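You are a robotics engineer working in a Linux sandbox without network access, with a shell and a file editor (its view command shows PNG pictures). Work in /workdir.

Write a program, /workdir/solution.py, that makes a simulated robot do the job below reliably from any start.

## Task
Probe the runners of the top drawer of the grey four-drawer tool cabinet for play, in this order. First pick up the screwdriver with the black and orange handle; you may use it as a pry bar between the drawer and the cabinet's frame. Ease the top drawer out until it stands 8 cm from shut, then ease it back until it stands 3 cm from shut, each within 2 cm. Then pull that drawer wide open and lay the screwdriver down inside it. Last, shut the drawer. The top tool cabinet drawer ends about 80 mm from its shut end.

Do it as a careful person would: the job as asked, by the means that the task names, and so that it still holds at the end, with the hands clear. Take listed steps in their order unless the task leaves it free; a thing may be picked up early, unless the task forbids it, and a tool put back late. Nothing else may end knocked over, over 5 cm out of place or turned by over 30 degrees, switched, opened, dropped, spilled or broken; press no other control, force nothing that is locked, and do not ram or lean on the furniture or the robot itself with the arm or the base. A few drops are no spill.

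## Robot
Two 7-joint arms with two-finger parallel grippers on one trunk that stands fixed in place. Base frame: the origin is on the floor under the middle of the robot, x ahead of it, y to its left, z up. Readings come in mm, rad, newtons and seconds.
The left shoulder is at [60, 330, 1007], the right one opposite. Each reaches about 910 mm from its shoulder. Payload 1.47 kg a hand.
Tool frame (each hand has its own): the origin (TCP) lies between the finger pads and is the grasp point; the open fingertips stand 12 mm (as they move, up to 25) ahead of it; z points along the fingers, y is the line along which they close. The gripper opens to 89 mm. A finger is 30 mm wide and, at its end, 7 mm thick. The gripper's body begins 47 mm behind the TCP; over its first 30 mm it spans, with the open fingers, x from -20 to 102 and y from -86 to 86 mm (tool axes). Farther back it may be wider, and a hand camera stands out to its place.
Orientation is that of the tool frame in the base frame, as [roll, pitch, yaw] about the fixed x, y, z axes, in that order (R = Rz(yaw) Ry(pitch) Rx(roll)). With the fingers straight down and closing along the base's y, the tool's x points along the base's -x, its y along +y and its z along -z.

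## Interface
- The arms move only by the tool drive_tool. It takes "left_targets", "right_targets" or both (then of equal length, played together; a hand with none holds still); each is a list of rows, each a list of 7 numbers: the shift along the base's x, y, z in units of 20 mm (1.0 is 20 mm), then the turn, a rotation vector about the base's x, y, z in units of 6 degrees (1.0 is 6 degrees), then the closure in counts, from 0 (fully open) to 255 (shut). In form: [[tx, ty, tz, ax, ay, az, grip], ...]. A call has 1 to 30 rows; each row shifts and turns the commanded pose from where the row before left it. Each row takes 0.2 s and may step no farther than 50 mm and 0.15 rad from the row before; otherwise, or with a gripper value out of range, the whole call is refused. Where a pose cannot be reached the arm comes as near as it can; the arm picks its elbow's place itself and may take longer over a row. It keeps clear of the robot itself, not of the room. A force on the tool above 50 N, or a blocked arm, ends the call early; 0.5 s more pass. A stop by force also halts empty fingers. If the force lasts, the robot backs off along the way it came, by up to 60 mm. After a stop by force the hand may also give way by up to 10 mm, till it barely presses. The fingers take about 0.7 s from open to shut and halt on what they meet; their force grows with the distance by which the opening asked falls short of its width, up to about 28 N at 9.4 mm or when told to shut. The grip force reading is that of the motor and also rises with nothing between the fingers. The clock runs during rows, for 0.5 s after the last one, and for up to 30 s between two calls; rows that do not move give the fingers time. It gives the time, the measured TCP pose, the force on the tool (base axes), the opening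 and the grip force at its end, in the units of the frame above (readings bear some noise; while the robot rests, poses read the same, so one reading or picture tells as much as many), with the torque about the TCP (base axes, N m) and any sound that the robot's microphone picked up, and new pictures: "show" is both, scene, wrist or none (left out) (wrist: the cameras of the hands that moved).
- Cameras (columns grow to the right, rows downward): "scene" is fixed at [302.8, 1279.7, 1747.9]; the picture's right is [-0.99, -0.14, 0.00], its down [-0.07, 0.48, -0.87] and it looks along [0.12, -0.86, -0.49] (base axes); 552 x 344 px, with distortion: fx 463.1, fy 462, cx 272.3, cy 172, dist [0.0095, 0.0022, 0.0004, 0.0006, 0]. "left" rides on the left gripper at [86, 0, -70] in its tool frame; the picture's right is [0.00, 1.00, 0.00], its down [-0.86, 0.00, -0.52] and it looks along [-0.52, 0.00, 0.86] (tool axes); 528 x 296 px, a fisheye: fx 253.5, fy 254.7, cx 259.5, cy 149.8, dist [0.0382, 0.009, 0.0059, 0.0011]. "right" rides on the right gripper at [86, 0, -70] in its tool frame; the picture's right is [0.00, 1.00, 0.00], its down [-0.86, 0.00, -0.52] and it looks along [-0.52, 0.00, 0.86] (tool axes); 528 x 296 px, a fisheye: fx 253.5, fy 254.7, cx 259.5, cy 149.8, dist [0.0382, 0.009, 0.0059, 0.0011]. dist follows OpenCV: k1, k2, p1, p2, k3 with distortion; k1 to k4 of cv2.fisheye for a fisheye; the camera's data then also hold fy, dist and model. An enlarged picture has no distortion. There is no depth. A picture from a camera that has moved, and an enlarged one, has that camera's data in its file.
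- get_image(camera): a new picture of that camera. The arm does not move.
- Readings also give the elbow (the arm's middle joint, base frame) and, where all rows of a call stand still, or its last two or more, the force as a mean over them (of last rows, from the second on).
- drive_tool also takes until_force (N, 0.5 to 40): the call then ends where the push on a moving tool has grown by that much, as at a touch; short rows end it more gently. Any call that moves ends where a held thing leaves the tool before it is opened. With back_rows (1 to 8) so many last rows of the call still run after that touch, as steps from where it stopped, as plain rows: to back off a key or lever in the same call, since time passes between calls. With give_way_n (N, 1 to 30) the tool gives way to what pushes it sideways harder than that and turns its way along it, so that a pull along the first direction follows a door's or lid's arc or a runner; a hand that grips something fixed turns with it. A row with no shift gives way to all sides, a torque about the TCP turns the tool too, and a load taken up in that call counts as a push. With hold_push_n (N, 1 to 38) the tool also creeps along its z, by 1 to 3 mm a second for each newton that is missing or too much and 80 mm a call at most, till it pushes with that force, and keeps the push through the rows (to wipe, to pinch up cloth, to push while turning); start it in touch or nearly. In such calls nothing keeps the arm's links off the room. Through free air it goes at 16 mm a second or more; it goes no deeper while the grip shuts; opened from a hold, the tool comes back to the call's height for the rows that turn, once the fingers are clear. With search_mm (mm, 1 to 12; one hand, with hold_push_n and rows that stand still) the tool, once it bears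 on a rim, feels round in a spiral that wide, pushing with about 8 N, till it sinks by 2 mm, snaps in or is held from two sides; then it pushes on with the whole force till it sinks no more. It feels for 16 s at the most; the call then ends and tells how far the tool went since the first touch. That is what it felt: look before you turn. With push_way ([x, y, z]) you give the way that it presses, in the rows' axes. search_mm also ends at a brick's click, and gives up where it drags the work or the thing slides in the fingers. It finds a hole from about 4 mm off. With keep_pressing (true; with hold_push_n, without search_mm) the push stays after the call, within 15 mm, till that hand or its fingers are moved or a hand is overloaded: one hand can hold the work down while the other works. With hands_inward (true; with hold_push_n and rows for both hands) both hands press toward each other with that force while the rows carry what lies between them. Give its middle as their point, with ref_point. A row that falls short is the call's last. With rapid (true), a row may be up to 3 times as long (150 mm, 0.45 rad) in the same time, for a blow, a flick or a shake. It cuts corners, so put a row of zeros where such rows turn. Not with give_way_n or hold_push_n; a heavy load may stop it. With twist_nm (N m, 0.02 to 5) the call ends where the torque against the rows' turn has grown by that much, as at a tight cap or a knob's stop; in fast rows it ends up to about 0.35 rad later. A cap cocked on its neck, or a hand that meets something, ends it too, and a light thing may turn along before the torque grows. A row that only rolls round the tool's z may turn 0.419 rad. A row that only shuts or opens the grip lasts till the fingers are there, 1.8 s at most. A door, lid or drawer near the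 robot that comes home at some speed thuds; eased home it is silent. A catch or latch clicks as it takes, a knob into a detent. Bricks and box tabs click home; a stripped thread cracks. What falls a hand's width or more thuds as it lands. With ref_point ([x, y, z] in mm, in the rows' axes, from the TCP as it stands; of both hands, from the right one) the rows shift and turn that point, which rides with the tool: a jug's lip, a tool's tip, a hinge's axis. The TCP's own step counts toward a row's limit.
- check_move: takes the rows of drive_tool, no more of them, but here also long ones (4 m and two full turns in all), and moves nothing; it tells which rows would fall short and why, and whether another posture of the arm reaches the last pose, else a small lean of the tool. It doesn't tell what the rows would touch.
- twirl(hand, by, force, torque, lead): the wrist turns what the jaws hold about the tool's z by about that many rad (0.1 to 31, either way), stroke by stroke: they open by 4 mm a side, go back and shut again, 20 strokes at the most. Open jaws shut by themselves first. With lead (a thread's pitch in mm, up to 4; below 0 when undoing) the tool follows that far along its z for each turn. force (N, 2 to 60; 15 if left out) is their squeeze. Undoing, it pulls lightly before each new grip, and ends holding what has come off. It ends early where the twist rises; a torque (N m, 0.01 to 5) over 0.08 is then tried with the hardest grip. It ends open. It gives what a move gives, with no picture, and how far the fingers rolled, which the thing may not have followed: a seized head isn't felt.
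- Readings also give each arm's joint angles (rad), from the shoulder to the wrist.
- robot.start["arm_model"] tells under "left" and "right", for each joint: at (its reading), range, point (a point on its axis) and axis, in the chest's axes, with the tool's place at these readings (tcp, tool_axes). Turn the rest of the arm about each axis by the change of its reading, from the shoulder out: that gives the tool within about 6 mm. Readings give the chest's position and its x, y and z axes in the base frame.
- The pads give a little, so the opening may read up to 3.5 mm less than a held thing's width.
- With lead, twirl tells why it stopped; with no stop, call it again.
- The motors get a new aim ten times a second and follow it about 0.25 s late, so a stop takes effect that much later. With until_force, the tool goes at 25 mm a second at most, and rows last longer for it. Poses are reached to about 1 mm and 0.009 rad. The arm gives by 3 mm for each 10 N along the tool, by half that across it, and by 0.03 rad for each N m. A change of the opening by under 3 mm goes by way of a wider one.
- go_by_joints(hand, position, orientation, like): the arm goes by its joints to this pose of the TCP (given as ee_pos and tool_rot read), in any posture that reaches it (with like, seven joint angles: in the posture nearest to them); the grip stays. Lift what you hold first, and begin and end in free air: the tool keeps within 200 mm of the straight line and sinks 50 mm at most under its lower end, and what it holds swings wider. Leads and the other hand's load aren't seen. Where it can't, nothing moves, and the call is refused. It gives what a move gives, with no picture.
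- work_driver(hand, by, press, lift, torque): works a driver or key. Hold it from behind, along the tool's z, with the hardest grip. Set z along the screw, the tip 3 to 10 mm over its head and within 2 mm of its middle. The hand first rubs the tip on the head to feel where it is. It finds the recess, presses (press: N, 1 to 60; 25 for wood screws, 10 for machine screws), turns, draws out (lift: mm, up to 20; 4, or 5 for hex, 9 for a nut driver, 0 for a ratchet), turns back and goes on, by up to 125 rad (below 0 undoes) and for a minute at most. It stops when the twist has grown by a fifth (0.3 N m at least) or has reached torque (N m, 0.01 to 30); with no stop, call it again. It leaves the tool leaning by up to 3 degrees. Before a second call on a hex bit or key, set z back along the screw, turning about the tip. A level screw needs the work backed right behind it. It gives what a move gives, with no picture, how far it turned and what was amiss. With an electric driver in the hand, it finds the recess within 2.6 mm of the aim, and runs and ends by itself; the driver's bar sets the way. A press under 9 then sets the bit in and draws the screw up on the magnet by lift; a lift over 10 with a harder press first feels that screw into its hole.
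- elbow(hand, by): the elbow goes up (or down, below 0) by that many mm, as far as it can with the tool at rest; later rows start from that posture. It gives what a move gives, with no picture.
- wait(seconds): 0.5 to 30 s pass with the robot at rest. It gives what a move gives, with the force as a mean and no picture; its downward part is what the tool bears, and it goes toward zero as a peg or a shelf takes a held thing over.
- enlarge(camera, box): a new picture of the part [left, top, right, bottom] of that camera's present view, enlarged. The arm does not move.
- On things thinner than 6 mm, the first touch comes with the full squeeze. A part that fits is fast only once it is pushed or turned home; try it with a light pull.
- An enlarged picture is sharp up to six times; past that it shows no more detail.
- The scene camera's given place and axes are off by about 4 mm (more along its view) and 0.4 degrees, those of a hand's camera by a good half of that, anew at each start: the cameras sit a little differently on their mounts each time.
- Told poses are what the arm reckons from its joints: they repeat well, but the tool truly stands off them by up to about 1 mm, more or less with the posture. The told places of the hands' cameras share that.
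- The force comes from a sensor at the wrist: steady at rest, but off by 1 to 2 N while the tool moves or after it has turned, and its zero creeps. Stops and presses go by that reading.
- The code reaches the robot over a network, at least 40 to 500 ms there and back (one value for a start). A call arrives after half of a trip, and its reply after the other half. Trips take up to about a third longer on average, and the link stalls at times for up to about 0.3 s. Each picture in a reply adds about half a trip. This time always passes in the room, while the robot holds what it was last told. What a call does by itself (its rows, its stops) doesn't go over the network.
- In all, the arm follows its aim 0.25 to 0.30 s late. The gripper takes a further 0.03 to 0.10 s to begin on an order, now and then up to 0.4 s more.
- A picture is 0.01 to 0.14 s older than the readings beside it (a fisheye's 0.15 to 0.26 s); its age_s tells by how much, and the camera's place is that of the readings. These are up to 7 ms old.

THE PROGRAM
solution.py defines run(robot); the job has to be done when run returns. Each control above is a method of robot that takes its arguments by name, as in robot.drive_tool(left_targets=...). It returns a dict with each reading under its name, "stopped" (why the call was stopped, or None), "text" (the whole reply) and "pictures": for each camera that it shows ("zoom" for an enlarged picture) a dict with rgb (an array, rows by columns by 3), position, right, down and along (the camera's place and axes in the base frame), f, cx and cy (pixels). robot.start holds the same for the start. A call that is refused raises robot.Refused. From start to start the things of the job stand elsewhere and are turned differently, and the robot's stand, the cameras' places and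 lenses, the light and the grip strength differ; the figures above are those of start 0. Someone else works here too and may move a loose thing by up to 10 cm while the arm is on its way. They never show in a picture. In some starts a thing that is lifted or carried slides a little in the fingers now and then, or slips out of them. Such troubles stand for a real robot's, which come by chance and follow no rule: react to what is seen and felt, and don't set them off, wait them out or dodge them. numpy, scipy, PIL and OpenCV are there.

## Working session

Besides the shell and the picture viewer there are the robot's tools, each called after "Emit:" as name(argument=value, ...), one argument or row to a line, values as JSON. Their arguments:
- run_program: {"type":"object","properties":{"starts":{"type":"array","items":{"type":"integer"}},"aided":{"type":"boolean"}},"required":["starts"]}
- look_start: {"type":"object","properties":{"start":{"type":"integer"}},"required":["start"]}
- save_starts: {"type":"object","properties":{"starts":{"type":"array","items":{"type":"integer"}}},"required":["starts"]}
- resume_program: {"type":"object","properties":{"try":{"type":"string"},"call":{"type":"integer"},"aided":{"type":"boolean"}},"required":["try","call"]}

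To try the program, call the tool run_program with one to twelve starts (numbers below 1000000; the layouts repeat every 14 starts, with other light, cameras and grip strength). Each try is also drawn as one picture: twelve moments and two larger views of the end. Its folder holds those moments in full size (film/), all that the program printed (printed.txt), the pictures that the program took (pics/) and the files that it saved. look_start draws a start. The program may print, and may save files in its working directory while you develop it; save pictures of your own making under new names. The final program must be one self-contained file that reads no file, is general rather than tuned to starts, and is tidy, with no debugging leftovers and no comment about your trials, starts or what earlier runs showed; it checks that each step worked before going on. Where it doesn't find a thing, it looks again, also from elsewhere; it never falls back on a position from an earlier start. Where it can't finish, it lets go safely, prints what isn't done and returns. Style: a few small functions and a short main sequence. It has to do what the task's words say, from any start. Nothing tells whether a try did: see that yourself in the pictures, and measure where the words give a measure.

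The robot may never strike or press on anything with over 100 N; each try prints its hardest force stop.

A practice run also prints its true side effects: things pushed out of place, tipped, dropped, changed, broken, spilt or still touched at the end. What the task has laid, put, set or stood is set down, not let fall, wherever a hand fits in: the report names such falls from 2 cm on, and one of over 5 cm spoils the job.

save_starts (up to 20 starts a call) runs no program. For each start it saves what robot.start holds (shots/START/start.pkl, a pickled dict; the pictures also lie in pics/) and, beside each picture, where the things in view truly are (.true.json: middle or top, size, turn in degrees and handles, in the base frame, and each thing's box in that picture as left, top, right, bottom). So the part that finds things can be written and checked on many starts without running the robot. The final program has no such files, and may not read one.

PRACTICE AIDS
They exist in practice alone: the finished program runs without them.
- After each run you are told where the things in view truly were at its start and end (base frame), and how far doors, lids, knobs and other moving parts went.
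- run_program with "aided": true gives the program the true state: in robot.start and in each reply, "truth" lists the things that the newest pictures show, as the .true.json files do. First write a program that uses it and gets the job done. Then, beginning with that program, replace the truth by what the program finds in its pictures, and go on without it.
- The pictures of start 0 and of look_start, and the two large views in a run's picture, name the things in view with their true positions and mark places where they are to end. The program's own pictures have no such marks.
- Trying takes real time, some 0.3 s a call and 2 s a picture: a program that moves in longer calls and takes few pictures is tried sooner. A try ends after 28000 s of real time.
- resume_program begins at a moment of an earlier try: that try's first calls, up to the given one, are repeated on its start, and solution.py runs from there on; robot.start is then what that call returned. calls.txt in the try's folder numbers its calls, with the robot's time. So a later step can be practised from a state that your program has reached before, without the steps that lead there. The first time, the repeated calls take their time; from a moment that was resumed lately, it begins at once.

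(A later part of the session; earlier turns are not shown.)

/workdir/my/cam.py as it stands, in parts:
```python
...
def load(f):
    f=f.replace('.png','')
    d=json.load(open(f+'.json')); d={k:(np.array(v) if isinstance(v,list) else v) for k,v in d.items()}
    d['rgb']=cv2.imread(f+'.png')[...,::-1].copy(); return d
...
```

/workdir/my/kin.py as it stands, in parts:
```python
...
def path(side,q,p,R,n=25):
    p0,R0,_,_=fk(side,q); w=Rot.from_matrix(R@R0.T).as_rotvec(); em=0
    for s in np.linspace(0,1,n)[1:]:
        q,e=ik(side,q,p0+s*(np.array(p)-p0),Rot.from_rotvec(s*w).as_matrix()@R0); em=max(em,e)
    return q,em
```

```bash
cd /workdir && cat > my/main.py <<'E'
"""Probe the top drawer's runners, lay the screwdriver in the drawer and shut it.

The right hand carries the screwdriver while the left one works the drawer's pull.
Lengths are in mm, speeds in mm/s, forces in N and angles in degrees.
"""
from collections import namedtuple
from itertools import combinations, product

import cv2
import numpy as np
from numpy.linalg import norm
from scipy import ndimage
from scipy.spatial.transform import Rotation

# The cabinet's build, from the middle of the top pull's upper front edge: x inward, y left, z up.
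PULL_DEPTH, PULL_HEIGHT, PULL_HALF_LENGTH, PULL_PITCH = 34, 23, 285, 176
TOP, FLOOR, INNER_FRONT, INNER_HALF_WIDTH, WIDE_OPEN = 28, -160, 50, 290, 360
# The screwdriver's build: the distance of its orange ends, and (place, radius) from between them.
END_SPACING, HANDLE_RADIUS = 84, 16
TOOL_OUTLINE = [(s, 17) for s in range(-36, 40, 12)] + [(s, 4) for s in range(54, 151, 12)]
# The robot's build, and poses that suit it.
HAND_OUTLINE = np.array([*product((-20, 20), (-86, 86), (-47, -90)), *product((112,), (-25, 25), (-55, -100)),
                         *product((-58, 50), (-50, 50), range(-70, -300, -25))])
RIGHT_SHOULDER = np.array([60, -330, 1007])
COLUMN_CLEAR_X, PULL_LANE_Y = 130, 115
OVERVIEW, RIGHT_REST = np.array([250, 150, 1230]), np.array([450, -350, 1220])
UP = np.array([0.0, 0.0, 1.0])

Screwdriver = namedtuple("Screwdriver", "centre heading")


class Failed(Exception):
    """A step cannot be done."""


def turned(axis, angle):
    return Rotation.from_euler(axis, angle, degrees=True).as_matrix()


def fingers_down(heading, lean=0, roll=0):
    """Tool axes with the camera's side toward heading and the fingertips leaning that way."""
    return turned("z", heading) @ turned("x", roll) @ turned("y", -lean) @ np.diag([1.0, -1.0, -1.0])


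class Hand:
    """One arm with its gripper and camera."""

    def __init__(self, robot, side):
        self.robot, self.side, self.reply, self.closure = robot, side, robot.start, 0

    @property
    def position(self):
        return np.array(self.reply[f"{self.side}_ee_pos"], float)

    @property
    def axes(self):
        return Rotation.from_euler("xyz", self.reply[f"{self.side}_tool_rot"]).as_matrix()

    @property
    def width(self):
        return self.reply[f"{self.side}_gripper_width"]

    def shift(self, by, speed=170, touch=None, spin=np.zeros(3)):
        """Step the commanded pose, up to a touch of that force; tell whether it was stopped."""
        count = int(max(norm(by) / (0.2 * speed), norm(spin) / 0.12)) + 1
        row = [*(by / count / 20).tolist(), *(np.degrees(spin) / count / 6).tolist(), self.closure]
        guard = {"until_force": touch} if touch else {}
        for left in range(count, 0, -30):
            self.reply = self.robot.drive_tool(**{f"{self.side}_targets": [row] * min(left, 30)}, **guard)
            if self.reply["stopped"]:
                return True
        return False

    def move(self, position, axes=None, speed=170):
        """Go to a pose through free air."""
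        axes = self.axes if axes is None else axes
        for _ in range(2):
            spin = Rotation.from_matrix(axes @ self.axes.T).as_rotvec()
            if not self.shift(position - self.position, speed, spin=spin) or "force" in self.reply["stopped"]:
                break
        if self.reply["stopped"] or norm(position - self.position) > 15:
            raise Failed(f"the {self.side} hand did not get to {np.round(position)}")

    def grip(self, width):
        self.closure = round(255 * (1 - width / 89))
        self.shift(np.zeros(3))

    def look(self):
        return self.robot.get_image(camera=self.side)["pictures"][self.side]


class Cabinet:
    """Where the cabinet stands, how far its top drawer is out and where the shut pull is held."""

    def __init__(self, origin, yaw):
        self.origin, self.yaw, self.axes = origin, yaw, turned("z", yaw)
        self.inward, self.opening, self.shut_grip = self.axes[:, 0], 0.0, None

    def at(self, x, y, z):
        return self.origin + np.stack(np.broadcast_arrays(x, y, z), -1) @ self.axes.T

    def local(self, points):
        return (points - self.origin) @ self.axes


# ---------------------------------------------------------------- seeing

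def camera_of(picture):
    matrix = np.array([[picture["f"], 0, picture["cx"]], [0, picture["fy"], picture["cy"]], [0, 0, 1.0]])
    return matrix, np.array(picture["dist"], float), np.array([picture[k] for k in ("right", "down", "along")])


def sample(picture, image, points):
    """The image's values where the hand's fisheye picture shows these points; 0 outside it."""
    matrix, dist, axes = camera_of(picture)
    seen = (points - picture["position"]) @ axes.T
    off_axis = norm(seen[..., :2], axis=-1, keepdims=True) + 1e-9
    angle = np.arctan2(off_axis, seen[..., 2:])
    bent = angle * np.polyval([*dist[::-1], 1], angle ** 2)
    pixel = seen[..., :2] / off_axis * bent * np.diag(matrix)[:2] + matrix[:2, 2]
    return ndimage.map_coordinates(image, [pixel[..., 1], pixel[..., 0]], order=1)


def brightness(picture):
    return np.log(picture["rgb"].mean(2) + 15.0)


def cabinet_scores(pictures, poses, blur, span):
    """How well the four bright pulls show for each (x, y, z, yaw) of the cabinet."""
    lines = [(x, z - PULL_PITCH * k, sign * (1 - 0.2 * k)) for k in range(4)
             for x, z, sign in ((0, -PULL_HEIGHT, 1), (PULL_DEPTH, 0, -1))]
    model = np.array([(x, y, z, weight * np.sign(PULL_HALF_LENGTH - abs(y))) for x, z, weight in lines for y in span])
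    points = model[:, :3] @ turned("z", poses[:, 3:]).transpose(0, 2, 1) + poses[:, None, :3]
    scores = []
    for picture in pictures:
        edges = np.tanh(8 * blur * ndimage.gaussian_filter(brightness(picture), blur, order=(1, 0)))
        scores.append(sample(picture, edges, points) @ model[:, 3] / np.abs(model[:, 3]).sum())
    return np.mean(scores, 0)


def see_cabinet(pictures):
    """Fit the pulls to upright pictures, coarse to fine; give the cabinet and the fit's score."""
    middle, whole, beyond = np.linspace(-140, 140, 5), np.linspace(-260, 260, 21), np.arange(-330, 331, 10)
    pose = np.array([550, pictures[0]["position"][1], 920, 0.0])
    for reach, counts, blur, span in (((200, 0, 120, 16), (51, 1, 31, 9), 2.5, middle),
                                      ((16, 0, 16, 4), (17, 1, 17, 9), 1.5, middle),
                                      ((0, 250, 0, 2), (1, 126, 1, 5), 1.5, beyond),
                                      ((8, 0, 8, 1), (17, 1, 17, 11), 1.2, whole)):
        poses = pose + np.array(list(product(*(np.linspace(-r, r, n) for r, n in zip(reach, counts)))))
        scores = cabinet_scores(pictures, poses, blur, span)
        pose = poses[scores.argmax()]
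    return Cabinet(pose[:3], pose[3]), scores.max()


def see_opening(picture, cabinet):
    """How far the drawer is out, from where its black inside ends; 0 if none of that shows."""
    x, y = np.arange(PULL_DEPTH + 14, -WIDE_OPEN, -1.0), np.linspace(-200, 200, 41)
    profile = np.percentile(sample(picture, brightness(picture), cabinet.at(x[:, None], y, 0)), 30, axis=1)
    rise = ndimage.gaussian_filter1d(profile, 2.0, order=1)
    first = np.argmax(rise > 0.45 * rise.max())
    opening = INNER_FRONT - x[first + rise[first:first + 8].argmax()]
    return opening if opening > 20 else 0.0


def colours(picture, points):
    """Red, green and blue at these points, freed of the camera's colour cast."""
    rgb = cv2.GaussianBlur(picture["rgb"].astype(float) + 1, (0, 0), 0.7)
    grey = rgb[(np.ptp(rgb, axis=2) < 0.25 * rgb.max(2)) & (rgb.max(2) < 250)].mean(0)
    return [sample(picture, rgb[..., c] * grey.mean() / grey[c], points) for c in range(3)]


def see_screwdriver(picture, surface):
    """Find two orange ends with a black grip between them, lying about at that height."""
    camera, height = np.array(picture["position"]), surface + HANDLE_RADIUS
    steps = np.arange(-450.0, 450.0)
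    plane = np.stack(np.broadcast_arrays(camera[0] + steps[:, None], camera[1] + steps, height), -1)
    red, green, blue = colours(picture, plane)
    orange = (red - 1.6 * green + 0.6 * blue) / (red + 40) * (green - blue > 0.15 * (red - blue))
    labels, count = ndimage.label(orange > max(0.04, 0.45 * ndimage.uniform_filter(orange, 9).max()))
    sizes = np.bincount(labels.ravel())
    blobs = [plane[labels == k] for k in range(1, count + 1) if 150 < sizes[k] < 2000]
    found = []
    for a, b in combinations(blobs, 2):
        along = b.mean(0) - a.mean(0)
        length, centre = norm(along), (a.mean(0) + b.mean(0)) / 2
        shade = colours(picture, centre + np.outer([-0.5, 0.5, -0.2, 0, 0.2], along))[0]
        if not 0.8 < length / END_SPACING < 1.4 or shade[2:].max() > 0.65 * shade[:2].mean():
            continue
        across = np.cross(UP, along) / length
        if (a @ across).std() < (b @ across).std():  # the blade leaves the slimmer end
            along = -along
        by_size = camera + (centre - camera) * END_SPACING / length
        if by_size[2] - height > 18:  # it lies on top of something
            centre = by_size
        found.append((min(len(a), len(b)), Screwdriver(centre, np.degrees(np.arctan2(along[1], along[0])))))
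    return max(found, key=lambda f: f[0])[1] if found else None


def see_free_floor(picture, cabinet):
    """Give a function that tells how far points are from the open drawer's walls and contents."""
    corner, cell = np.array([INNER_FRONT - cabinet.opening, -INNER_HALF_WIDTH]), 2.0
    x, y = np.arange(corner[0], PULL_DEPTH, cell), np.arange(corner[1], INNER_HALF_WIDTH, cell)
    rgb = np.array(colours(picture, cabinet.at(x[:, None], y, FLOOR)))
    lining = np.percentile(rgb.max(0), 75)
    taken = (rgb.max(0) > 1.4 * lining + 15) | (np.ptp(rgb, axis=0) > 0.25 * lining + 8)
    taken = ndimage.binary_closing(ndimage.binary_opening(taken, np.ones((2, 1))), np.ones((21, 21))) | taken
    taken[[0, -1]] = taken[:, [0, -1]] = True
    room = ndimage.distance_transform_edt(~taken) * cell
    return lambda points: ndimage.map_coordinates(
        room, np.moveaxis((cabinet.local(points)[..., :2] - corner) / cell, -1, 0), order=1, cval=-1000)


# ---------------------------------------------------------------- planning for the right hand

def stretch(position, axes):
    """The share of its full length that the right arm needs for this pose."""
    wrist = position - 247 * axes[:, 2] - RIGHT_SHOULDER
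    return np.hypot(norm(wrist @ axes[:, :2], axis=-1) - 76, wrist @ axes[:, 2]) / 649


def wall_room(position, axes, cabinet):
    """How far the hand's body stays from the rim of the open drawer."""
    x, y, z = np.moveaxis(cabinet.local(position[..., None, :] + HAND_OUTLINE @ axes.T), -1, 0)
    inside = np.minimum(x - INNER_FRONT + cabinet.opening, INNER_HALF_WIDTH - np.abs(y))
    return np.minimum(np.maximum(inside, z), np.maximum(PULL_DEPTH - x, z - TOP)).min(-1)


def above(position, axes):
    """Where the hand takes its last look before a grasp."""
    return position + 15 * UP - 75 * axes[:, 2]


def plan_grasp(tool, cabinet):
    """The most upright grasp across the handle that is in easy reach and clear of the drawer."""
    x, y, _ = tool.centre - RIGHT_SHOULDER
    outward = np.degrees(np.arctan2(y, x))
    heading = outward + (tool.heading - outward + 90) % 180 - 90
    options = []
    for lean, roll in product(range(-15, 51, 5), range(-20, 21, 5)):
        axes = fingers_down(heading, lean, roll)
        position = tool.centre - 12 * axes[:, 2]
        need = max(stretch(position, axes), stretch(above(position, axes), axes))
        if need < 0.995 and wall_room(position, axes, cabinet) > 8:
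            options.append((abs(lean) + 3 * abs(roll) + 1500 * max(0, need - 0.96), position, axes))
    if not options:
        raise Failed("the screwdriver lies where the hand cannot take it")
    return min(options, key=lambda option: option[0])[1:]


def plan_laying(grasp_axes, tip_way, free_floor, cabinet):
    """The pose that lays the screwdriver level with most room for it, the fingers and the hand."""
    x, y = np.arange(INNER_FRONT - cabinet.opening, 0, 6.0), np.arange(-INNER_HALF_WIDTH, INNER_HALF_WIDTH, 6.0)
    spots = cabinet.at(x[:, None], y, FLOOR + HANDLE_RADIUS).reshape(-1, 3)
    grasp_heading = np.degrees(np.arctan2(grasp_axes[1, 0], grasp_axes[0, 0]))
    options = []
    for heading in range(-10, 131, 10):
        turn = turned("z", heading - grasp_heading)
        axes, along = turn @ grasp_axes, turn @ tip_way
        discs = [(s * along, radius) for s, radius in TOOL_OUTLINE] + [(s * axes[:, 1], 20) for s in (-26, 26)]
        positions = spots - 12 * axes[:, 2]
        room = np.min([free_floor(spots + offset) - radius for offset, radius in discs], 0)
        walls = wall_room(positions, axes, cabinet)
        score = np.minimum(np.minimum(room, walls), 30) - 0.02 * norm(positions - RIGHT_SHOULDER, axis=1)
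        score[(walls < 12) | (room < 0) | (stretch(positions + 260 * UP, axes) > 0.97)] = -np.inf
        options.append((score.max(), positions[score.argmax()], axes))
    score, position, axes = max(options, key=lambda option: option[0])
    if np.isinf(score):
        raise Failed("no free place shows in the drawer")
    return position, axes
E
cat > my/tcab.py <<'E'
import sys,glob,pickle,os,time; sys.path.insert(0,'/workdir/my')
from cam import load,json
from main import *
np.set_printoptions(precision=1,suppress=True,linewidth=200)
for d in sorted(glob.glob('runs/006_*')):
    T=json.load(open(d+'/truth.json')); hx,hy,_=[t for t in T if 'drawer' in t['name']][0]['handles'][0]
    P=[load(f) for f in sorted(glob.glob(d+'/pics/*left.png'))]
    t=time.time(); c,s=see_cabinet(P[1:]); print(d,c.origin-[hx,hy,942],round(c.yaw,2),round(s,2),round(time.time()-t,1))
    for f in sorted(glob.glob(d+'/pics/*right.png')):
        r=see_screwdriver(load(f),970)
        if r:
            a=np.radians(T[0]['yaw']); print('     ',f[-13:],r.centre-(np.array(T[0]['centre'])-50*np.array([np.cos(a),np.sin(a),0])),round((r.heading-T[0]['yaw']+180)%360-180,1))
E=[]
for i in sorted(map(int,os.listdir('shots'))):
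    d=pickle.load(open(f'shots/{i}/start.pkl','rb')); T=json.load(open(f'shots/{i}/pics/000_scene.true.json'))['things']
    hx,hy,_=[t for t in T if 'drawer' in t['name']][0]['handles'][0]
    c,s=see_cabinet([d['pictures']['left']]); E.append([*(c.origin-[hx,hy,942]),c.yaw,s*10])
E=np.array(E); print(E.mean(0),E.std(0),E.min(0),E.max(0))
for i in (0,1,2,9): print(see_cabinet([pickle.load(open(f'shots/{i}/start.pkl','rb'))['pictures']['right']])[1])
E
python3 my/tcab.py
```

```text
runs/006_start0 [-3.   3.9  0. ] 0.4 0.72 0.6
runs/006_start1 [-4.   8.2  6. ] 0.2 0.65 0.6
      000_right.png [-10.6  -9.6   1. ] -173.0
      005_right.png [-4.3 -6.5  1. ] -0.8
      006_right.png [-4.1 -5.6  1. ] 0.0
      007_right.png [-3.7 -5.1  1. ] -0.8
runs/006_start11 [-2.  4.  1.] -0.2 0.78 0.6
runs/006_start12 [-7.   0.1  4. ] 0.2 0.69 0.6
      005_right.png [3.2 5.3 1. ] -2.1
      006_right.png [3.2 5.4 1. ] -2.0
      007_right.png [3.6 5.3 1. ] -2.5
runs/006_start2 [-5.  -2.4  1. ] 0.2 0.79 0.5
      000_right.png [-15.2 -16.1   1. ] -7.2
runs/006_start3 [-5.  15.2 -3. ] 0.2 0.75 0.4
      000_right.png [-15.2  -3.9   1. ] 5.2
      005_right.png [ 4.9 -1.5  1. ] -4.2
      006_right.png [-1.9 -2.1  1. ] -1.3
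      008_right.png [-2.  -1.9  1. ] -0.6
runs/006_start4 [ 1.   5.7 -1. ] 0.2 0.79 0.6
      000_right.png [-39.5   2.6  35.9] 176.9
      005_right.png [0.2 2.9 1. ] -1.1
      006_right.png [-0.1  2.3  1. ] -1.8
      008_right.png [2.5 1.5 1. ] -0.5
runs/006_start5 [0.  3.4 2. ] -0.4 0.75 0.4
      005_right.png [1.7 2.1 1. ] 0.0
      006_right.png [0.6 6.2 1. ] 0.7
      008_right.png [-0.5  0.7  1. ] -0.5
runs/006_start6 [-10.   0.   7.] 0.0 0.76 0.6
      000_right.png [-14.7  -1.5   1. ] 3.3
      005_right.png [ 0.2 -2.1  1. ] -1.8
      006_right.png [-1.8 -3.2  1. ] -0.3
      008_right.png [-2.1  1.3  1. ] -0.4
runs/006_start7 [ 0.  11.1 -4. ] 0.2 0.79 0.4
runs/006_start8 [-10.    5.6   8. ] 0.2 0.76 0.4
      000_right.png [-5.6 -1.4  1. ] -4.7
      005_right.png [1.1 2.2 1. ] -4.0
      006_right.png [2.2 5.3 1. ] -1.7
      007_right.png [2.4 5.3 1. ] -1.6
runs/006_start9 [-11.    0.2  11. ] -0.4 0.66 0.4
      000_right.png [ 8.1 -6.7  1. ] 6.1
      005_right.png [-21.9 -13.9  26.3] 1.3
      006_right.png [-21.4 -13.7  26.1] 1.1
      007_right.png [-21.4 -13.7  26.1] 1.3
[-8.1  6.3  7.3 -0.   7.8] [4.5 4.  6.2 0.2 0.4] [-16.   -3.   -6.   -0.6   6.8] [ 1.  15.  19.   0.4  8.7]
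0.05637527255920586
0.07538888483618983
0.12386300605634114
0.03128111814893542
```

```bash
cd /workdir && sed -i 's/34, 23, 285, 176/34, 23, 285, 179/' my/main.py && python3 my/tcab.py | grep -v right.png; cat >> my/main.py <<'E'


# ---------------------------------------------------------------- the cabinet and its drawer

def get_ready(right):
    """Bring the right arm to rest with its wrist in the middle of its range."""
    right.move(RIGHT_REST)
    orientation = Rotation.from_matrix(fingers_down(0)).as_euler("xyz")
    right.reply = right.robot.go_by_joints(hand="right", position=RIGHT_REST.tolist(),
                                           orientation=orientation.tolist(), like=[0, -0.2, 0, 1.5, 0, 1.7, 0])


def find_cabinet(left):
    for aside in (0, -130, 130):
        pictures = []
        for offset, lean in (((130, aside, 20), 0), ((10, aside, -110), -22), ((0, aside, 0), 0)):
            left.move(OVERVIEW + offset, fingers_down(180, lean))
            pictures.append(left.look())
        cabinet, score = see_cabinet(pictures)
        if score > 0.45:
            return cabinet
    raise Failed("the cabinet was not found")


def take_pull(left, cabinet):
    """Grip the pull from the front, with one finger over it and one under its lip."""
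    axes = cabinet.axes @ np.array([[0, 0, 1], [1, 0, 0], [0, 1, 0]])
    lane = np.clip(PULL_LANE_Y - cabinet.origin[1], 60 - PULL_HALF_LENGTH, PULL_HALF_LENGTH - 60)
    shut_grip = cabinet.at(8, lane, -PULL_HEIGHT / 2) if cabinet.shut_grip is None else cabinet.shut_grip
    grip = shut_grip - cabinet.opening * cabinet.inward
    left.grip(68)
    left.move(grip - 45 * cabinet.inward + 160 * UP, axes)
    left.move(grip - 45 * cabinet.inward, axes, speed=120)
    if cabinet.shut_grip is None:
        if not left.shift(65 * cabinet.inward, speed=15, touch=6):
            raise Failed("the drawer's front is not where it was seen")
        grip = left.position - 8 * cabinet.inward
    left.move(grip, axes, speed=50)
    left.grip(0)
    if abs(left.width - PULL_HEIGHT) > 6:
        raise Failed("the fingers did not close on the pull")
    left.shift((left.position - grip) * UP)
    if cabinet.shut_grip is None:
        cabinet.shut_grip = left.position


def leave_pull(left, cabinet):
    left.grip(68)
    left.move(left.position - 45 * cabinet.inward, speed=80)
    left.move(left.position + 160 * UP)
    left.move(OVERVIEW, fingers_down(180))


def slide_drawer(left, cabinet, goal):
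    """Ease the drawer to stand that far from shut, let go and check it from above."""
    for _ in range(3):
        take_pull(left, cabinet)
        way = cabinet.opening - max(goal, 25)
        left.shift(way * cabinet.inward, speed=30 if abs(way) < 100 else 70)
        if goal == 0:
            left.shift(30 * cabinet.inward, speed=12, touch=15)
        cabinet.opening = (cabinet.shut_grip - left.position) @ cabinet.inward
        leave_pull(left, cabinet)
        seen = see_opening(left.look(), cabinet)
        print(f"Drawer to {goal:.0f} mm: felt {cabinet.opening:.0f} mm, seen {seen:.0f} mm.")
        if abs(seen - cabinet.opening) > 12:
            cabinet.opening = seen
        if abs(cabinet.opening - goal) < (8 if goal else 3):
            return
    raise Failed(f"the drawer stands at {cabinet.opening:.0f} mm")


# ---------------------------------------------------------------- the screwdriver

def holds_screwdriver(right):
    return right.closure == 255 and 18 < right.width < 40


def find_screwdriver(right, cabinet):
    """Look over the cabinet's top and into the open drawer; give it and the height it lies on."""
    lookouts = [(190, -230, TOP), (120, -130, TOP), (270, -280, TOP), (80, -330, TOP)]
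    if cabinet.opening > 150:
        lookouts[1:1] = [(-cabinet.opening / 2, y, FLOOR) for y in (-130, 0)]
    for x, y, level in lookouts:
        axes = fingers_down(15, 31)
        position = cabinet.at(x, y, 280)
        while stretch(position, axes) > 0.97:
            position[:2] += 0.02 * (RIGHT_SHOULDER - position)[:2]
        right.move(position, axes)
        surface = cabinet.origin[2] + level
        tool = see_screwdriver(right.look(), surface)
        if tool:
            return tool, surface
    raise Failed("the screwdriver was not found")


def aim_at_screwdriver(right, cabinet):
    """Hover over the screwdriver till a close look shows it where the hand is aimed."""
    tool = None
    for _ in range(6):
        if tool is None:
            tool, surface = find_screwdriver(right, cabinet)
        position, axes = plan_grasp(tool, cabinet)
        hover = above(position, axes)
        right.move(np.array([*hover[:2], max(hover[2], cabinet.origin[2] + 110)]), axes)
        right.move(hover, axes)
        aimed, tool = tool, see_screwdriver(right.look(), surface)
        if tool and norm(tool.centre - aimed.centre) < 12 and abs((tool.heading - aimed.heading + 180) % 360 - 180) < 10:
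            return tool
    raise Failed("the screwdriver did not show clearly from close by")


def pick_up(right, cabinet):
    """Take the screwdriver by its handle; give the tool's axes and the blade's way as it lay."""
    for _ in range(4):
        right.grip(60)
        tool = aim_at_screwdriver(right, cabinet)
        position, axes = plan_grasp(tool, cabinet)
        right.move(above(position, axes), axes)
        if not right.shift(position + 12 * UP - right.position, speed=25, touch=6):
            right.shift(-28 * UP, speed=10, touch=4)
        if right.position[2] < position[2] + 10:
            right.shift(5 * UP)
            right.grip(0)
        right.move(above(position, axes), axes, speed=70)
        if holds_screwdriver(right):
            return axes, turned("z", tool.heading)[:, 0]
    raise Failed("the screwdriver did not stay in the fingers")


def lay_down(right, left, cabinet, grasp):
    position, axes = plan_laying(*grasp, see_free_floor(left.look(), cabinet), cabinet)
    left.move(np.array([330, 330, 1230]))
    right.move(np.array([*position[:2], cabinet.origin[2] + 130]), axes, speed=120)
    right.move(position + 30 * UP, axes, speed=90)
    right.shift(-50 * UP, speed=12, touch=5)
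    right.grip(50)
    right.move(position + 100 * UP, axes, speed=90)
    print(see_screwdriver(right.look(), cabinet.origin[2] + FLOOR))
    right.move(position + 300 * UP, axes)
    print(see_screwdriver(right.look(), cabinet.origin[2] + FLOOR))
    right.move(RIGHT_REST, fingers_down(20))


def run(robot):
    left, right = Hand(robot, "left"), Hand(robot, "right")
    try:
        get_ready(right)
        cabinet = find_cabinet(left)
        grasp = pick_up(right, cabinet)
        for goal in (80, 30, min(WIDE_OPEN, cabinet.origin[0] - COLUMN_CLEAR_X)):
            slide_drawer(left, cabinet, goal)
        lay_down(right, left, cabinet, grasp)
        slide_drawer(left, cabinet, 0)
    except (Failed, robot.Refused) as reason:
        print("Not done:", reason)
E
cat > my/debug.py <<'E'


_run = run
class _Spy:
    def __init__(s, robot): s._r = robot; s.start = robot.start; s.Refused = robot.Refused; s.n = 0; s.f = open('log.txt', 'w')
    def __getattr__(s, name):
        fn = getattr(s._r, name)
        def call(**kw):
            import inspect
            r = fn(**kw); s.n += 1
            who = '/'.join([f.function for f in inspect.stack(0)[1:6] if f.function not in ('run', '<module>', 'shift')][:3][::-1])
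            side = 'left' if 'left_targets' in kw or kw.get('camera') == 'left' else 'right'
            t = f"{s.n} {who} {side[0].upper()}"
            if side + '_ee_pos' in r:
                t += f" t={r['clock']} p={r[side+'_ee_pos']} F={r[side+'_wrist_force']} w={r['left_gripper_width']}/{r['right_gripper_width']} q={[round(v,1) for v in r[side+'_joint angles']]}"
            known = ('left_', 'right_', 'left joints', 'right joints', 'chest', 'clock', 'text', 'pictures', 'truth', 'stopped', 'stops so')
            t += ''.join(f' [{k}: {v}]' for k, v in r.items() if not k.startswith(known))
            if r.get('stopped'): t += ' STOP ' + r['stopped'][:110]
            if name == 'get_image':
                for th in r.get('truth', []):
                    if 'screwdriver' in th['name']: t += f" TRUE tool {th['centre']} yaw {th['yaw']} tilt {th['tilt']}"
                    if 'top tool' in th['name']: t += f" TRUE drawer {th['now']}"
            s.f.write(t + '\n'); s.f.flush()
            return r
        return call
def _logged(spy, name):
    fn = globals()[name]
    def call(*a, **k):
        r = fn(*a, **k); t = r
        if name == 'see_cabinet': t = (r[0].origin, r[0].yaw, r[1])
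        if name.startswith('plan_'): t = (r[0], Rotation.from_matrix(r[1] @ np.diag([1, -1, -1])).as_euler('ZXY', degrees=True))
        spy.f.write(f'   = {name} {t}\n'); return r
    globals()[name] = call
def run(robot):
    np.set_printoptions(precision=1, suppress=True, legacy='1.25')
    spy = _Spy(robot)
    for n in ('see_cabinet', 'see_screwdriver', 'see_opening', 'plan_grasp', 'plan_laying'): _logged(spy, n)
    _run(spy)
E
cat my/main.py my/debug.py > solution.py
```

```text
runs/006_start0 [ 0.  11.9 -2. ] 0.2 0.73 0.7
runs/006_start1 [ 0.  12.2  3. ] 0.2 0.64 0.6
runs/006_start11 [ 3.  8. -3.] -0.2 0.76 0.6
runs/006_start12 [-4.   0.1  2. ] 0.4 0.67 0.5
runs/006_start2 [-2.   1.6 -2. ] 0.2 0.8 0.5
runs/006_start3 [-1.  15.2 -7. ] 0.2 0.75 0.5
runs/006_start4 [ 4.   9.7 -2. ] 0.2 0.77 0.5
runs/006_start5 [3.  7.4 0. ] -0.4 0.74 0.6
runs/006_start6 [-3.  4. -2.] -0.2 0.77 0.6
runs/006_start7 [ 2.  11.1 -5. ] 0.2 0.82 0.5
runs/006_start8 [-2.  13.6 -3. ] 0.2 0.75 0.6
runs/006_start9 [-3.   4.2  1. ] -0.2 0.66 0.5
[-3.9  8.5  1.  -0.   7.9] [4.4 4.2 6.1 0.2 0.4] [-13.   -4.6 -12.   -0.6   6.9] [ 5.  16.4 15.   0.6  8.7]
0.05883199147627703
0.07140699519088435
0.0762002248587071
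0.03769839257001632
```

Emit:
run_program(
  starts=[0,11],
  aided=true,
)

```text
start 0: the program crashed; ended at 60 s after 33 calls; force stops 0; side effects: screwdriver is still touched; picture: runs/009_start0/film.png
truly, at the start (base frame, mm): cross screwdriver middle [773.0, -82.0, 985.0], turned -164.0 degrees; top tool cabinet drawer middle [628.0, 200.0, 840.0], slid to 0.0 (shut 0.0, open 375.0)
truly, at the end (base frame, mm): cross screwdriver middle [732.0, -93.0, 1054.0], turned -164.0 degrees; top tool cabinet drawer middle [549.0, 200.0, 840.0], slid to 79.0 (shut 0.0, open 375.0); top tool cabinet drawer inside top [652.0, 200.0, 783.0], turned -90.0 degrees; tape measure middle [672.0, -20.0, 817.0], turned -10.0 degrees; flat carton blank middle [733.0, 202.0, 979.0], turned -92.0 degrees; flat carton blank middle [733.0, 206.0, 991.0], turned -88.0 degrees; flat carton blank middle [730.0, 200.0, 973.0], turned -89.0 degrees; flat carton blank middle [730.0, 204.0, 985.0], turned -90.0 degrees; flat carton blank middle [730.0, 208.0, 997.0], turned -91.0 degrees; spanner middle [652.0, 200.0, 787.0], turned -90.0 degrees
truly, parts that move: top tool cabinet drawer slides from 0 (shut) to 375 (open) mm: 0 at the start, 0 to 79 on the way, 79 at the end; second tool cabinet drawer slides from 0 (shut) to 375 (open) mm: 0 at the start, 0 to 0 on the way, 0 at the end
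Traceback (most recent call last):
  File "solution.py", line 463, in run
    _run(spy)
    ~~~~^^^^^
  File "solution.py", line 421, in run
    slide_drawer(left, cabinet, goal)
    ~~~~~~~~~~~~^^^^^^^^^^^^^^^^^^^^^
  File "solution.py", line 333, in slide_drawer
    seen = see_opening(left.look(), cabinet)
                       ~~~~~~~~~^^
  File "solution.py", line 89, in look
    return self.robot.get_image(camera=self.side)["pictures"][self.side]
           ~~~~~~~~~~~~~~~~~~~~^^^^^^^^^^^^^^^^^^
  File "solution.py", line 447, in call
    if 'top tool' in th['name']: t += f" TRUE drawer {th['now']}"
                                                      ~~^^^^^^^
KeyError: 'now'

start 11: the program crashed; ended at 59 s after 33 calls; force stops 0; side effects: screwdriver is still touched; picture: runs/009_start11/film.png
truly, at the start (base frame, mm): cross screwdriver middle [654.0, -172.0, 985.0], turned -15.0 degrees; top tool cabinet drawer middle [678.0, 100.0, 840.0], slid to 0.0 (shut 0.0, open 375.0)
truly, at the end (base frame, mm): cross screwdriver middle [654.0, -172.0, 1075.0], turned -15.0 degrees; top tool cabinet drawer middle [599.0, 100.0, 840.0], slid to 79.5 (shut 0.0, open 375.0); top tool cabinet drawer inside top [702.0, 100.0, 783.0], turned -90.0 degrees; flat carton blank middle [780.0, 108.0, 997.0], turned -91.0 degrees; flat carton blank middle [780.0, 104.0, 985.0], turned -90.0 degrees; flat carton blank middle [780.0, 100.0, 973.0], turned -89.0 degrees; flat carton blank middle [783.0, 106.0, 991.0], turned -88.0 degrees; flat carton blank middle [783.0, 102.0, 979.0], turned -92.0 degrees; pliers middle [584.0, 90.0, 791.0], turned -95.0 degrees; spanner middle [702.0, 100.0, 787.0], turned -90.0 degrees
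truly, parts that move: top tool cabinet drawer slides from 0 (shut) to 375 (open) mm: 0 at the start, 0 to 79.5 on the way, 79.5 at the end; second tool cabinet drawer slides from 0 (shut) to 375 (open) mm: 0 at the start, 0 to 0 on the way, 0 at the end
Traceback (most recent call last):
  File "solution.py", line 463, in run
    _run(spy)
    ~~~~^^^^^
  File "solution.py", line 421, in run
    slide_drawer(left, cabinet, goal)
    ~~~~~~~~~~~~^^^^^^^^^^^^^^^^^^^^^
  File "solution.py", line 333, in slide_drawer
    seen = see_opening(left.look(), cabinet)
                       ~~~~~~~~~^^
  File "solution.py", line 89, in look
    return self.robot.get_image(camera=self.side)["pictures"][self.side]
           ~~~~~~~~~~~~~~~~~~~~^^^^^^^^^^^^^^^^^^
  File "solution.py", line 447, in call
    if 'top tool' in th['name']: t += f" TRUE drawer {th['now']}"
                                                      ~~^^^^^^^
KeyError: 'now'
```

```bash
cd /workdir && sed -i "s/if 'top tool' in th\['name'\]:/if th['name'] == 'top tool cabinet drawer':/" my/debug.py && cat my/main.py my/debug.py > solution.py
```

```text
(no output)
```

Emit:
run_program(
  starts=[0,11],
  aided=true,
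)

```text
start 0: the program ran to its end; ended at 123 s after 68 calls; force stops 0; side effects: screwdriver is still touched; picture: runs/010_start0/film.png
truly, at the start (base frame, mm): cross screwdriver middle [773.0, -82.0, 985.0], turned -164.0 degrees; top tool cabinet drawer middle [628.0, 200.0, 840.0], slid to 0.0 (shut 0.0, open 375.0)
truly, at the end (base frame, mm): cross screwdriver middle [733.0, -57.0, 1042.0], turned -149.0 degrees; top tool cabinet drawer middle [284.0, 200.0, 840.0], slid to 344.3 (shut 0.0, open 375.0); top tool cabinet drawer inside top [387.0, 200.0, 783.0], turned -90.0 degrees; flat carton blank middle [733.0, 206.0, 991.0], turned -88.0 degrees; flat carton blank middle [733.0, 202.0, 979.0], turned -92.0 degrees; flat carton blank middle [730.0, 204.0, 985.0], turned -90.0 degrees; flat carton blank middle [730.0, 208.0, 997.0], turned -91.0 degrees; flat carton blank middle [730.0, 200.0, 973.0], turned -89.0 degrees; pliers middle [269.0, 190.0, 791.0], turned -95.0 degrees; spanner middle [387.0, 200.0, 787.0], turned -90.0 degrees; tape measure middle [407.0, -20.0, 817.0], turned -10.0 degrees
truly, parts that move: top tool cabinet drawer slides from 0 (shut) to 375 (open) mm: 0 at the start, 0 to 344.3 on the way, 344.3 at the end; second tool cabinet drawer slides from 0 (shut) to 375 (open) mm: 0 at the start, 0 to 0 on the way, 0 at the end
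Drawer to 80 mm: felt 78 mm, seen 73 mm.
Drawer to 30 mm: felt 32 mm, seen 27 mm.
Not done: the left hand did not get to [ 250  150 1230]

start 11: the program ran to its end; ended at 164 s after 86 calls; force stops 0; side effects: none; picture: runs/010_start11/film.png
truly, at the start (base frame, mm): cross screwdriver middle [654.0, -172.0, 985.0], turned -15.0 degrees; top tool cabinet drawer middle [678.0, 100.0, 840.0], slid to 0.0 (shut 0.0, open 375.0)
truly, at the end (base frame, mm): top tool cabinet drawer middle [678.0, 100.0, 840.0], slid to -0.0 (shut 0.0, open 375.0); second tool cabinet drawer middle [678.0, 100.0, 661.0], slid to 0.0 (shut 0.0, open 375.0); flat carton blank middle [780.0, 100.0, 973.0], turned -89.0 degrees; flat carton blank middle [780.0, 104.0, 985.0], turned -90.0 degrees; flat carton blank middle [780.0, 108.0, 997.0], turned -91.0 degrees; flat carton blank middle [783.0, 102.0, 979.0], turned -92.0 degrees; flat carton blank middle [783.0, 106.0, 991.0], turned -88.0 degrees
truly, parts that move: top tool cabinet drawer slides from 0 (shut) to 375 (open) mm: 0 at the start, 0 to 359.7 on the way, -0 at the end; second tool cabinet drawer slides from 0 (shut) to 375 (open) mm: 0 at the start, 0 to 0 on the way, 0 at the end
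Drawer to 80 mm: felt 79 mm, seen 77 mm.
Drawer to 30 mm: felt 32 mm, seen 29 mm.
Drawer to 360 mm: felt 360 mm, seen 361 mm.
Screwdriver(centre=array([350.9, -79. , 794. ]), heading=79.8793417364198)
Screwdriver(centre=array([349.7, -74.6, 794. ]), heading=79.50919233933409)
Drawer to 0 mm: felt -0 mm, seen 169 mm.
Not done: the fingers did not close on the pull
```

```bash
cd /workdir; cat runs/010_start0/log.txt
```

```text
1 get_ready/move R t=1.6 p=[449.3, -349.8, 1220.5] F=[0.4, -0.3, -0.1] w=88.7/88.7 q=[-0.8, -0.2, 0.6, 1.5, 0.1, 1.8, 3.0]
2 _run_code/get_ready R t=5.8 p=[450.5, -350.1, 1219.8] F=[0.2, 1.0, -0.6] w=88.7/88.7 q=[-0.1, -0.2, 0.0, 1.5, 0.0, 1.8, -0.1]
3 find_cabinet/move L t=7.6 p=[380.1, 149.7, 1250.3] F=[-0.3, 0.1, -0.3] w=88.7/88.7 q=[1.4, -0.3, -0.7, 1.4, -0.2, 1.9, -2.4]
4 find_cabinet/look L [taken: ] TRUE tool [773.0, -82.0, 985.0] yaw -164.0 tilt 0 TRUE drawer 0.0
5 find_cabinet/move L t=9.6 p=[259.6, 150.7, 1119.6] F=[-0.2, 0.1, -0.3] w=88.7/88.7 q=[1.4, -0.9, -0.2, 2.4, -0.5, 1.6, -1.9]
6 find_cabinet/look L [taken: ] TRUE tool [773.0, -82.0, 985.0] yaw -164.0 tilt 0 TRUE drawer 0.0
7 find_cabinet/move L t=11.2 p=[249.7, 149.5, 1230.4] F=[-0.5, 0.0, -0.1] w=88.7/88.7 q=[1.4, -0.6, -0.3, 1.8, -0.2, 2.0, -2.1]
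8 find_cabinet/look L [taken: ] TRUE tool [773.0, -82.0, 985.0] yaw -164.0 tilt 0 TRUE drawer 0.0
   = see_cabinet (array([475. , 211.2, 940. ]), 0.0, 0.689727450167238)
9 pick_up/grip R t=13.3 p=[450.2, -350.2, 1219.9] F=[0.2, 1.0, -1.1] w=88.7/59.9 q=[-0.1, -0.2, 0.0, 1.5, 0.0, 1.8, -0.1]
10 aim_at_screwdriver/find_screwdriver/move R t=16.5 p=[665.2, -18.9, 1219.4] F=[0.2, 1.2, -1.4] w=88.7/59.9 q=[0.3, 0.5, 0.3, 0.9, -0.3, 1.3, 0.3]
11 aim_at_screwdriver/find_screwdriver/look R [taken: ] TRUE tool [773.0, -82.0, 985.0] yaw -164.0 tilt 0 TRUE drawer 0.0
   = see_screwdriver Screwdriver(centre=array([819.6, -65.9, 984. ]), heading=-165.2234439179858)
   = plan_grasp (array([813. , -67.7, 993.8]), array([ 14.8,   0. , -35. ]))
12 pick_up/aim_at_screwdriver/move R t=19.1 p=[771.3, -78.9, 1070.3] F=[0.1, 1.1, -1.0] w=88.7/59.9 q=[0.2, 0.6, 0.3, 1.2, -0.3, 0.8, 0.2]
13 pick_up/aim_at_screwdriver/move R t=20.0 p=[771.6, -78.6, 1070.8] F=[0.4, 1.1, -0.4] w=88.7/59.9 q=[0.2, 0.6, 0.3, 1.2, -0.3, 0.8, 0.2]
14 pick_up/aim_at_screwdriver/look R [taken: ] TRUE tool [773.0, -82.0, 985.0] yaw -164.0 tilt 0 TRUE drawer 0.0
   = see_screwdriver Screwdriver(centre=array([821.1, -67.4, 984. ]), heading=-164.53709282972227)
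   = plan_grasp (array([814.5, -69.3, 993.8]), array([ 15.5,   0. , -35. ]))
15 pick_up/move R t=21.6 p=[772.2, -81.0, 1070.4] F=[0.3, 1.2, -0.7] w=88.7/59.9 q=[0.2, 0.6, 0.3, 1.2, -0.3, 0.8, 0.2]
16 pick_up R t=25.4 p=[814.0, -68.9, 1006.2] F=[0.2, -0.3, 0.5] w=88.7/59.9 q=[0.2, 0.8, 0.2, 1.0, -0.3, 0.7, 0.2]
17 pick_up R t=28.0 p=[813.9, -69.3, 995.3] F=[0.4, 0.5, 0.5] w=88.7/59.9 q=[0.2, 0.8, 0.2, 1.1, -0.3, 0.7, 0.2] STOP stopped in row 10 (right hand): the force on the tool changed by as much as was asked; the commanded pose now 
18 pick_up R t=29.0 p=[813.7, -69.8, 999.7] F=[0.0, 0.2, -0.1] w=88.7/59.9 q=[0.2, 0.8, 0.2, 1.1, -0.3, 0.7, 0.2]
19 pick_up/grip R t=30.2 p=[813.6, -69.0, 1002.7] F=[-0.4, 0.9, 3.1] w=88.7/5.9 q=[0.2, 0.8, 0.2, 1.1, -0.3, 0.7, 0.2]
20 pick_up/move R t=32.0 p=[772.9, -81.5, 1066.7] F=[0.6, -0.5, -1.8] w=88.7/5.9 q=[0.2, 0.6, 0.3, 1.2, -0.3, 0.8, 0.2]
21 pick_up/grip R t=33.2 p=[773.0, -81.4, 1068.0] F=[-0.2, -0.1, -0.5] w=88.7/59.9 q=[0.2, 0.6, 0.3, 1.2, -0.3, 0.8, 0.2]
22 aim_at_screwdriver/find_screwdriver/move R t=35.2 p=[665.4, -19.0, 1219.5] F=[-0.1, 0.1, -1.3] w=88.7/59.9 q=[0.3, 0.4, 0.3, 0.9, -0.3, 1.3, 0.3]
23 aim_at_screwdriver/find_screwdriver/look R [taken: ] TRUE tool [773.0, -33.0, 978.0] yaw -149.0 tilt 173 TRUE drawer 0.0
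   = see_screwdriver Screwdriver(centre=array([816. ,  -3.9, 984. ]), heading=-148.7307188829551)
   = plan_grasp (array([809.4,  -7.9, 993.2]), array([ 31.3,   0. , -40. ]))
24 pick_up/aim_at_screwdriver/move R t=37.9 p=[768.4, -32.5, 1065.6] F=[0.1, -0.1, -0.7] w=88.7/59.9 q=[0.1, 0.6, 0.4, 1.3, -0.1, 0.6, -0.1]
25 pick_up/aim_at_screwdriver/move R t=38.8 p=[768.2, -33.7, 1066.3] F=[0.2, 0.2, -0.1] w=88.7/59.9 q=[0.1, 0.6, 0.4, 1.3, -0.2, 0.6, -0.1]
26 pick_up/aim_at_screwdriver/look R [taken: ] TRUE tool [773.0, -33.0, 978.0] yaw -149.0 tilt 173 TRUE drawer 0.0
   = see_screwdriver Screwdriver(centre=array([816.6,  -6.2, 984. ]), heading=-148.78684518318707)
   = plan_grasp (array([810. , -10.2, 993.2]), array([ 31.2,   0. , -40. ]))
27 pick_up/move R t=40.2 p=[768.1, -34.3, 1065.4] F=[0.3, 0.2, -0.4] w=88.7/59.9 q=[0.1, 0.6, 0.4, 1.3, -0.1, 0.6, -0.1]
28 pick_up R t=44.0 p=[809.4, -10.8, 1004.4] F=[-0.1, -0.3, 0.1] w=88.7/59.9 q=[0.2, 0.8, 0.3, 1.1, -0.2, 0.6, -0.1]
29 pick_up R t=46.3 p=[809.6, -11.0, 995.1] F=[0.1, -0.1, 0.9] w=88.7/59.9 q=[0.2, 0.8, 0.3, 1.1, -0.2, 0.6, -0.1] STOP stopped in row 8 (right hand): the force on the tool changed by as much as was asked; the commanded pose now l
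30 pick_up R t=47.1 p=[809.3, -10.2, 1000.4] F=[0.1, -0.2, 0.0] w=88.7/59.9 q=[0.2, 0.8, 0.3, 1.1, -0.2, 0.6, -0.1]
31 pick_up/grip R t=48.3 p=[809.5, -10.6, 1000.3] F=[-0.1, 0.6, 0.2] w=88.7/33.7 q=[0.2, 0.8, 0.3, 1.1, -0.2, 0.6, -0.1]
32 pick_up/move R t=50.1 p=[769.0, -35.5, 1065.0] F=[0.1, 0.0, -0.9] w=88.7/33.7 q=[0.1, 0.6, 0.4, 1.3, -0.1, 0.6, -0.1]
33 slide_drawer/take_pull/grip L t=51.4 p=[250.2, 149.6, 1230.4] F=[-0.1, -0.1, 0.1] w=68.0/33.7 q=[1.4, -0.6, -0.3, 1.7, -0.2, 2.0, -2.1]
34 slide_drawer/take_pull/move L t=55.6 p=[436.6, 115.1, 1087.1] F=[-0.5, -0.6, -0.7] w=68.0/33.7 q=[1.3, -0.6, -0.4, 2.8, -2.1, 1.3, -2.5]
35 slide_drawer/take_pull/move L t=57.6 p=[438.3, 116.0, 928.9] F=[0.2, -0.5, -0.4] w=68.0/33.7 q=[1.4, -0.0, -0.5, 2.8, -2.1, 1.4, -1.8]
36 slide_drawer/take_pull L t=62.2 p=[491.1, 115.5, 928.6] F=[-1.2, 0.2, 0.2] w=68.0/33.7 q=[1.3, 0.1, -0.5, 2.7, -2.3, 1.3, -1.8] STOP stopped in row 20 (left hand): the force on the tool changed by as much as was asked; the commanded pose now l
37 slide_drawer/take_pull/move L t=63.0 p=[483.1, 115.4, 929.5] F=[0.0, -0.1, -0.1] w=68.0/33.7 q=[1.3, 0.1, -0.5, 2.7, -2.3, 1.3, -1.8]
38 slide_drawer/take_pull/grip L t=64.5 p=[483.0, 115.2, 932.2] F=[-3.1, 1.4, 6.7] w=23.2/33.7 q=[1.3, 0.1, -0.5, 2.7, -2.3, 1.3, -1.8]
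39 slide_drawer/take_pull L t=65.3 p=[483.0, 115.2, 932.2] F=[-0.6, 0.6, -1.2] w=23.2/33.7 q=[1.3, 0.1, -0.5, 2.7, -2.3, 1.3, -1.8]
40 slide_drawer L t=68.7 p=[404.8, 115.2, 932.1] F=[3.2, -1.9, -1.9] w=23.2/33.7 q=[1.5, -0.1, -0.4, 2.9, -2.0, 1.5, -1.9]
41 slide_drawer/leave_pull/grip L t=70.3 p=[404.7, 115.2, 932.1] F=[-0.4, 0.1, 0.1] w=68.4/33.7 q=[1.5, -0.1, -0.3, 2.9, -2.0, 1.5, -1.9]
42 slide_drawer/leave_pull/move L t=71.5 p=[358.3, 115.9, 932.9] F=[-0.2, 0.0, -0.1] w=68.4/33.7 q=[1.5, -0.1, -0.2, 2.9, -1.8, 1.5, -1.9]
43 slide_drawer/leave_pull/move L t=73.3 p=[358.5, 115.8, 1093.0] F=[-0.2, 0.2, 0.0] w=68.4/33.7 q=[1.5, -0.8, -0.2, 2.9, -1.8, 1.5, -2.6]
44 slide_drawer/leave_pull/move L t=77.5 p=[250.6, 149.7, 1230.2] F=[0.0, 0.4, 0.2] w=68.4/33.7 q=[1.4, -0.6, -0.3, 1.8, -0.2, 2.0, -2.1]
45 slide_drawer/look L [taken: ] TRUE tool [733.0, -56.0, 1042.0] yaw -149.0 tilt 173 TRUE drawer 78.2
   = see_opening 73.0
46 slide_drawer/take_pull/grip L t=78.5 p=[250.9, 149.8, 1229.9] F=[-0.4, 0.4, 0.1] w=68.4/33.7 q=[1.4, -0.6, -0.3, 1.8, -0.2, 2.0, -2.1]
47 slide_drawer/take_pull/move L t=82.8 p=[360.8, 115.4, 1091.2] F=[0.0, 0.0, 0.5] w=68.4/33.7 q=[1.5, -0.8, -0.2, 2.9, -1.8, 1.4, -2.6]
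48 slide_drawer/take_pull/move L t=84.8 p=[359.3, 115.6, 932.4] F=[-0.4, 0.2, -0.2] w=68.4/33.7 q=[1.5, -0.1, -0.2, 2.9, -1.8, 1.5, -1.9]
49 slide_drawer/take_pull/move L t=86.4 p=[405.5, 115.0, 932.2] F=[-0.1, -0.3, -0.1] w=68.4/33.7 q=[1.4, -0.1, -0.3, 2.9, -2.0, 1.4, -1.9]
50 slide_drawer/take_pull/grip L t=87.8 p=[405.4, 115.3, 932.3] F=[-0.2, 0.0, -0.3] w=23.2/33.7 q=[1.4, -0.1, -0.3, 2.9, -2.0, 1.5, -1.9]
51 slide_drawer/take_pull L t=88.7 p=[405.4, 115.3, 932.3] F=[-0.2, -0.1, -0.2] w=23.2/33.7 q=[1.4, -0.1, -0.3, 2.9, -2.0, 1.5, -1.9]
52 slide_drawer L t=91.1 p=[451.4, 115.4, 932.3] F=[-4.9, 1.6, 0.3] w=23.2/33.7 q=[1.3, 0.0, -0.4, 2.8, -2.2, 1.4, -1.8]
53 slide_drawer/leave_pull/grip L t=92.7 p=[451.5, 115.3, 932.3] F=[-0.2, -0.1, -0.3] w=68.0/33.7 q=[1.3, 0.0, -0.4, 2.8, -2.2, 1.4, -1.8]
54 slide_drawer/leave_pull/move L t=94.0 p=[408.6, 115.4, 932.0] F=[0.0, 0.5, -0.3] w=68.0/33.7 q=[1.4, -0.1, -0.3, 2.9, -2.0, 1.4, -1.9]
55 slide_drawer/leave_pull/move L t=95.6 p=[408.7, 114.7, 1092.1] F=[-0.4, 0.3, -0.2] w=68.0/33.7 q=[1.3, -0.7, -0.3, 2.8, -2.0, 1.3, -2.5]
56 slide_drawer/leave_pull/move L t=99.8 p=[250.1, 150.7, 1231.2] F=[-0.5, 0.4, 0.5] w=68.0/33.7 q=[1.3, -0.6, -0.3, 1.8, -0.2, 2.0, -2.1]
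57 slide_drawer/look L [taken: ] TRUE tool [733.0, -56.0, 1042.0] yaw -149.0 tilt 172 TRUE drawer 32.1
   = see_opening 27.0
58 slide_drawer/take_pull/grip L t=100.8 p=[250.4, 150.8, 1231.2] F=[-0.5, 0.8, 0.1] w=68.0/33.7 q=[1.3, -0.6, -0.3, 1.8, -0.2, 2.0, -2.1]
59 slide_drawer/take_pull/move L t=105.0 p=[407.1, 115.0, 1092.0] F=[-0.2, 0.3, -0.2] w=68.0/33.7 q=[1.3, -0.7, -0.3, 2.9, -2.0, 1.3, -2.5]
60 slide_drawer/take_pull/move L t=107.0 p=[406.5, 115.0, 933.0] F=[-0.3, -0.2, -0.1] w=68.0/33.7 q=[1.3, -0.1, -0.3, 2.9, -2.0, 1.4, -1.9]
61 slide_drawer/take_pull/move L t=108.6 p=[451.3, 114.9, 931.3] F=[-0.2, 0.5, 0.2] w=68.0/33.7 q=[1.3, -0.0, -0.3, 2.8, -2.2, 1.4, -1.9]
62 slide_drawer/take_pull/grip L t=109.8 p=[451.5, 115.6, 932.4] F=[-0.2, 1.1, 2.4] w=23.2/33.7 q=[1.3, 0.0, -0.3, 2.8, -2.2, 1.4, -1.8]
63 slide_drawer/take_pull L t=110.7 p=[451.5, 115.6, 932.4] F=[0.1, 0.9, 2.6] w=23.2/33.7 q=[1.3, 0.0, -0.3, 2.8, -2.2, 1.4, -1.8]
64 slide_drawer L t=115.9 p=[139.2, 115.3, 932.2] F=[4.8, -2.3, 3.3] w=23.2/33.7 q=[2.0, 0.1, 0.3, 2.7, -0.9, 1.8, -1.8]
65 slide_drawer/leave_pull/grip L t=118.4 p=[139.1, 114.9, 931.8] F=[-0.2, 0.5, 0.0] w=68.0/33.7 q=[2.0, 0.1, 0.3, 2.7, -0.9, 1.8, -1.8]
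66 slide_drawer/leave_pull/move L t=119.6 p=[93.7, 115.4, 931.6] F=[-0.5, 0.7, 0.0] w=68.0/33.7 q=[2.0, 0.1, 0.4, 2.6, -0.8, 1.9, -1.8]
67 slide_drawer/leave_pull/move L t=121.2 p=[93.8, 115.4, 1092.4] F=[-0.3, 0.3, -0.1] w=68.0/33.7 q=[2.1, -0.4, 0.4, 2.6, -0.9, 2.1, -2.3]
68 slide_drawer/leave_pull/move L t=122.9 p=[127.0, 121.9, 1121.0] F=[-0.7, 0.3, 0.2] w=68.0/33.7 q=[1.9, -0.5, 0.2, 2.4, -0.8, 2.1, -2.2] [left hand out of reach, approached as far as the arm can: row 5 (row 5: the arm would meet the robot's body; short by 12.0 mm and 0.122 rad)]
```

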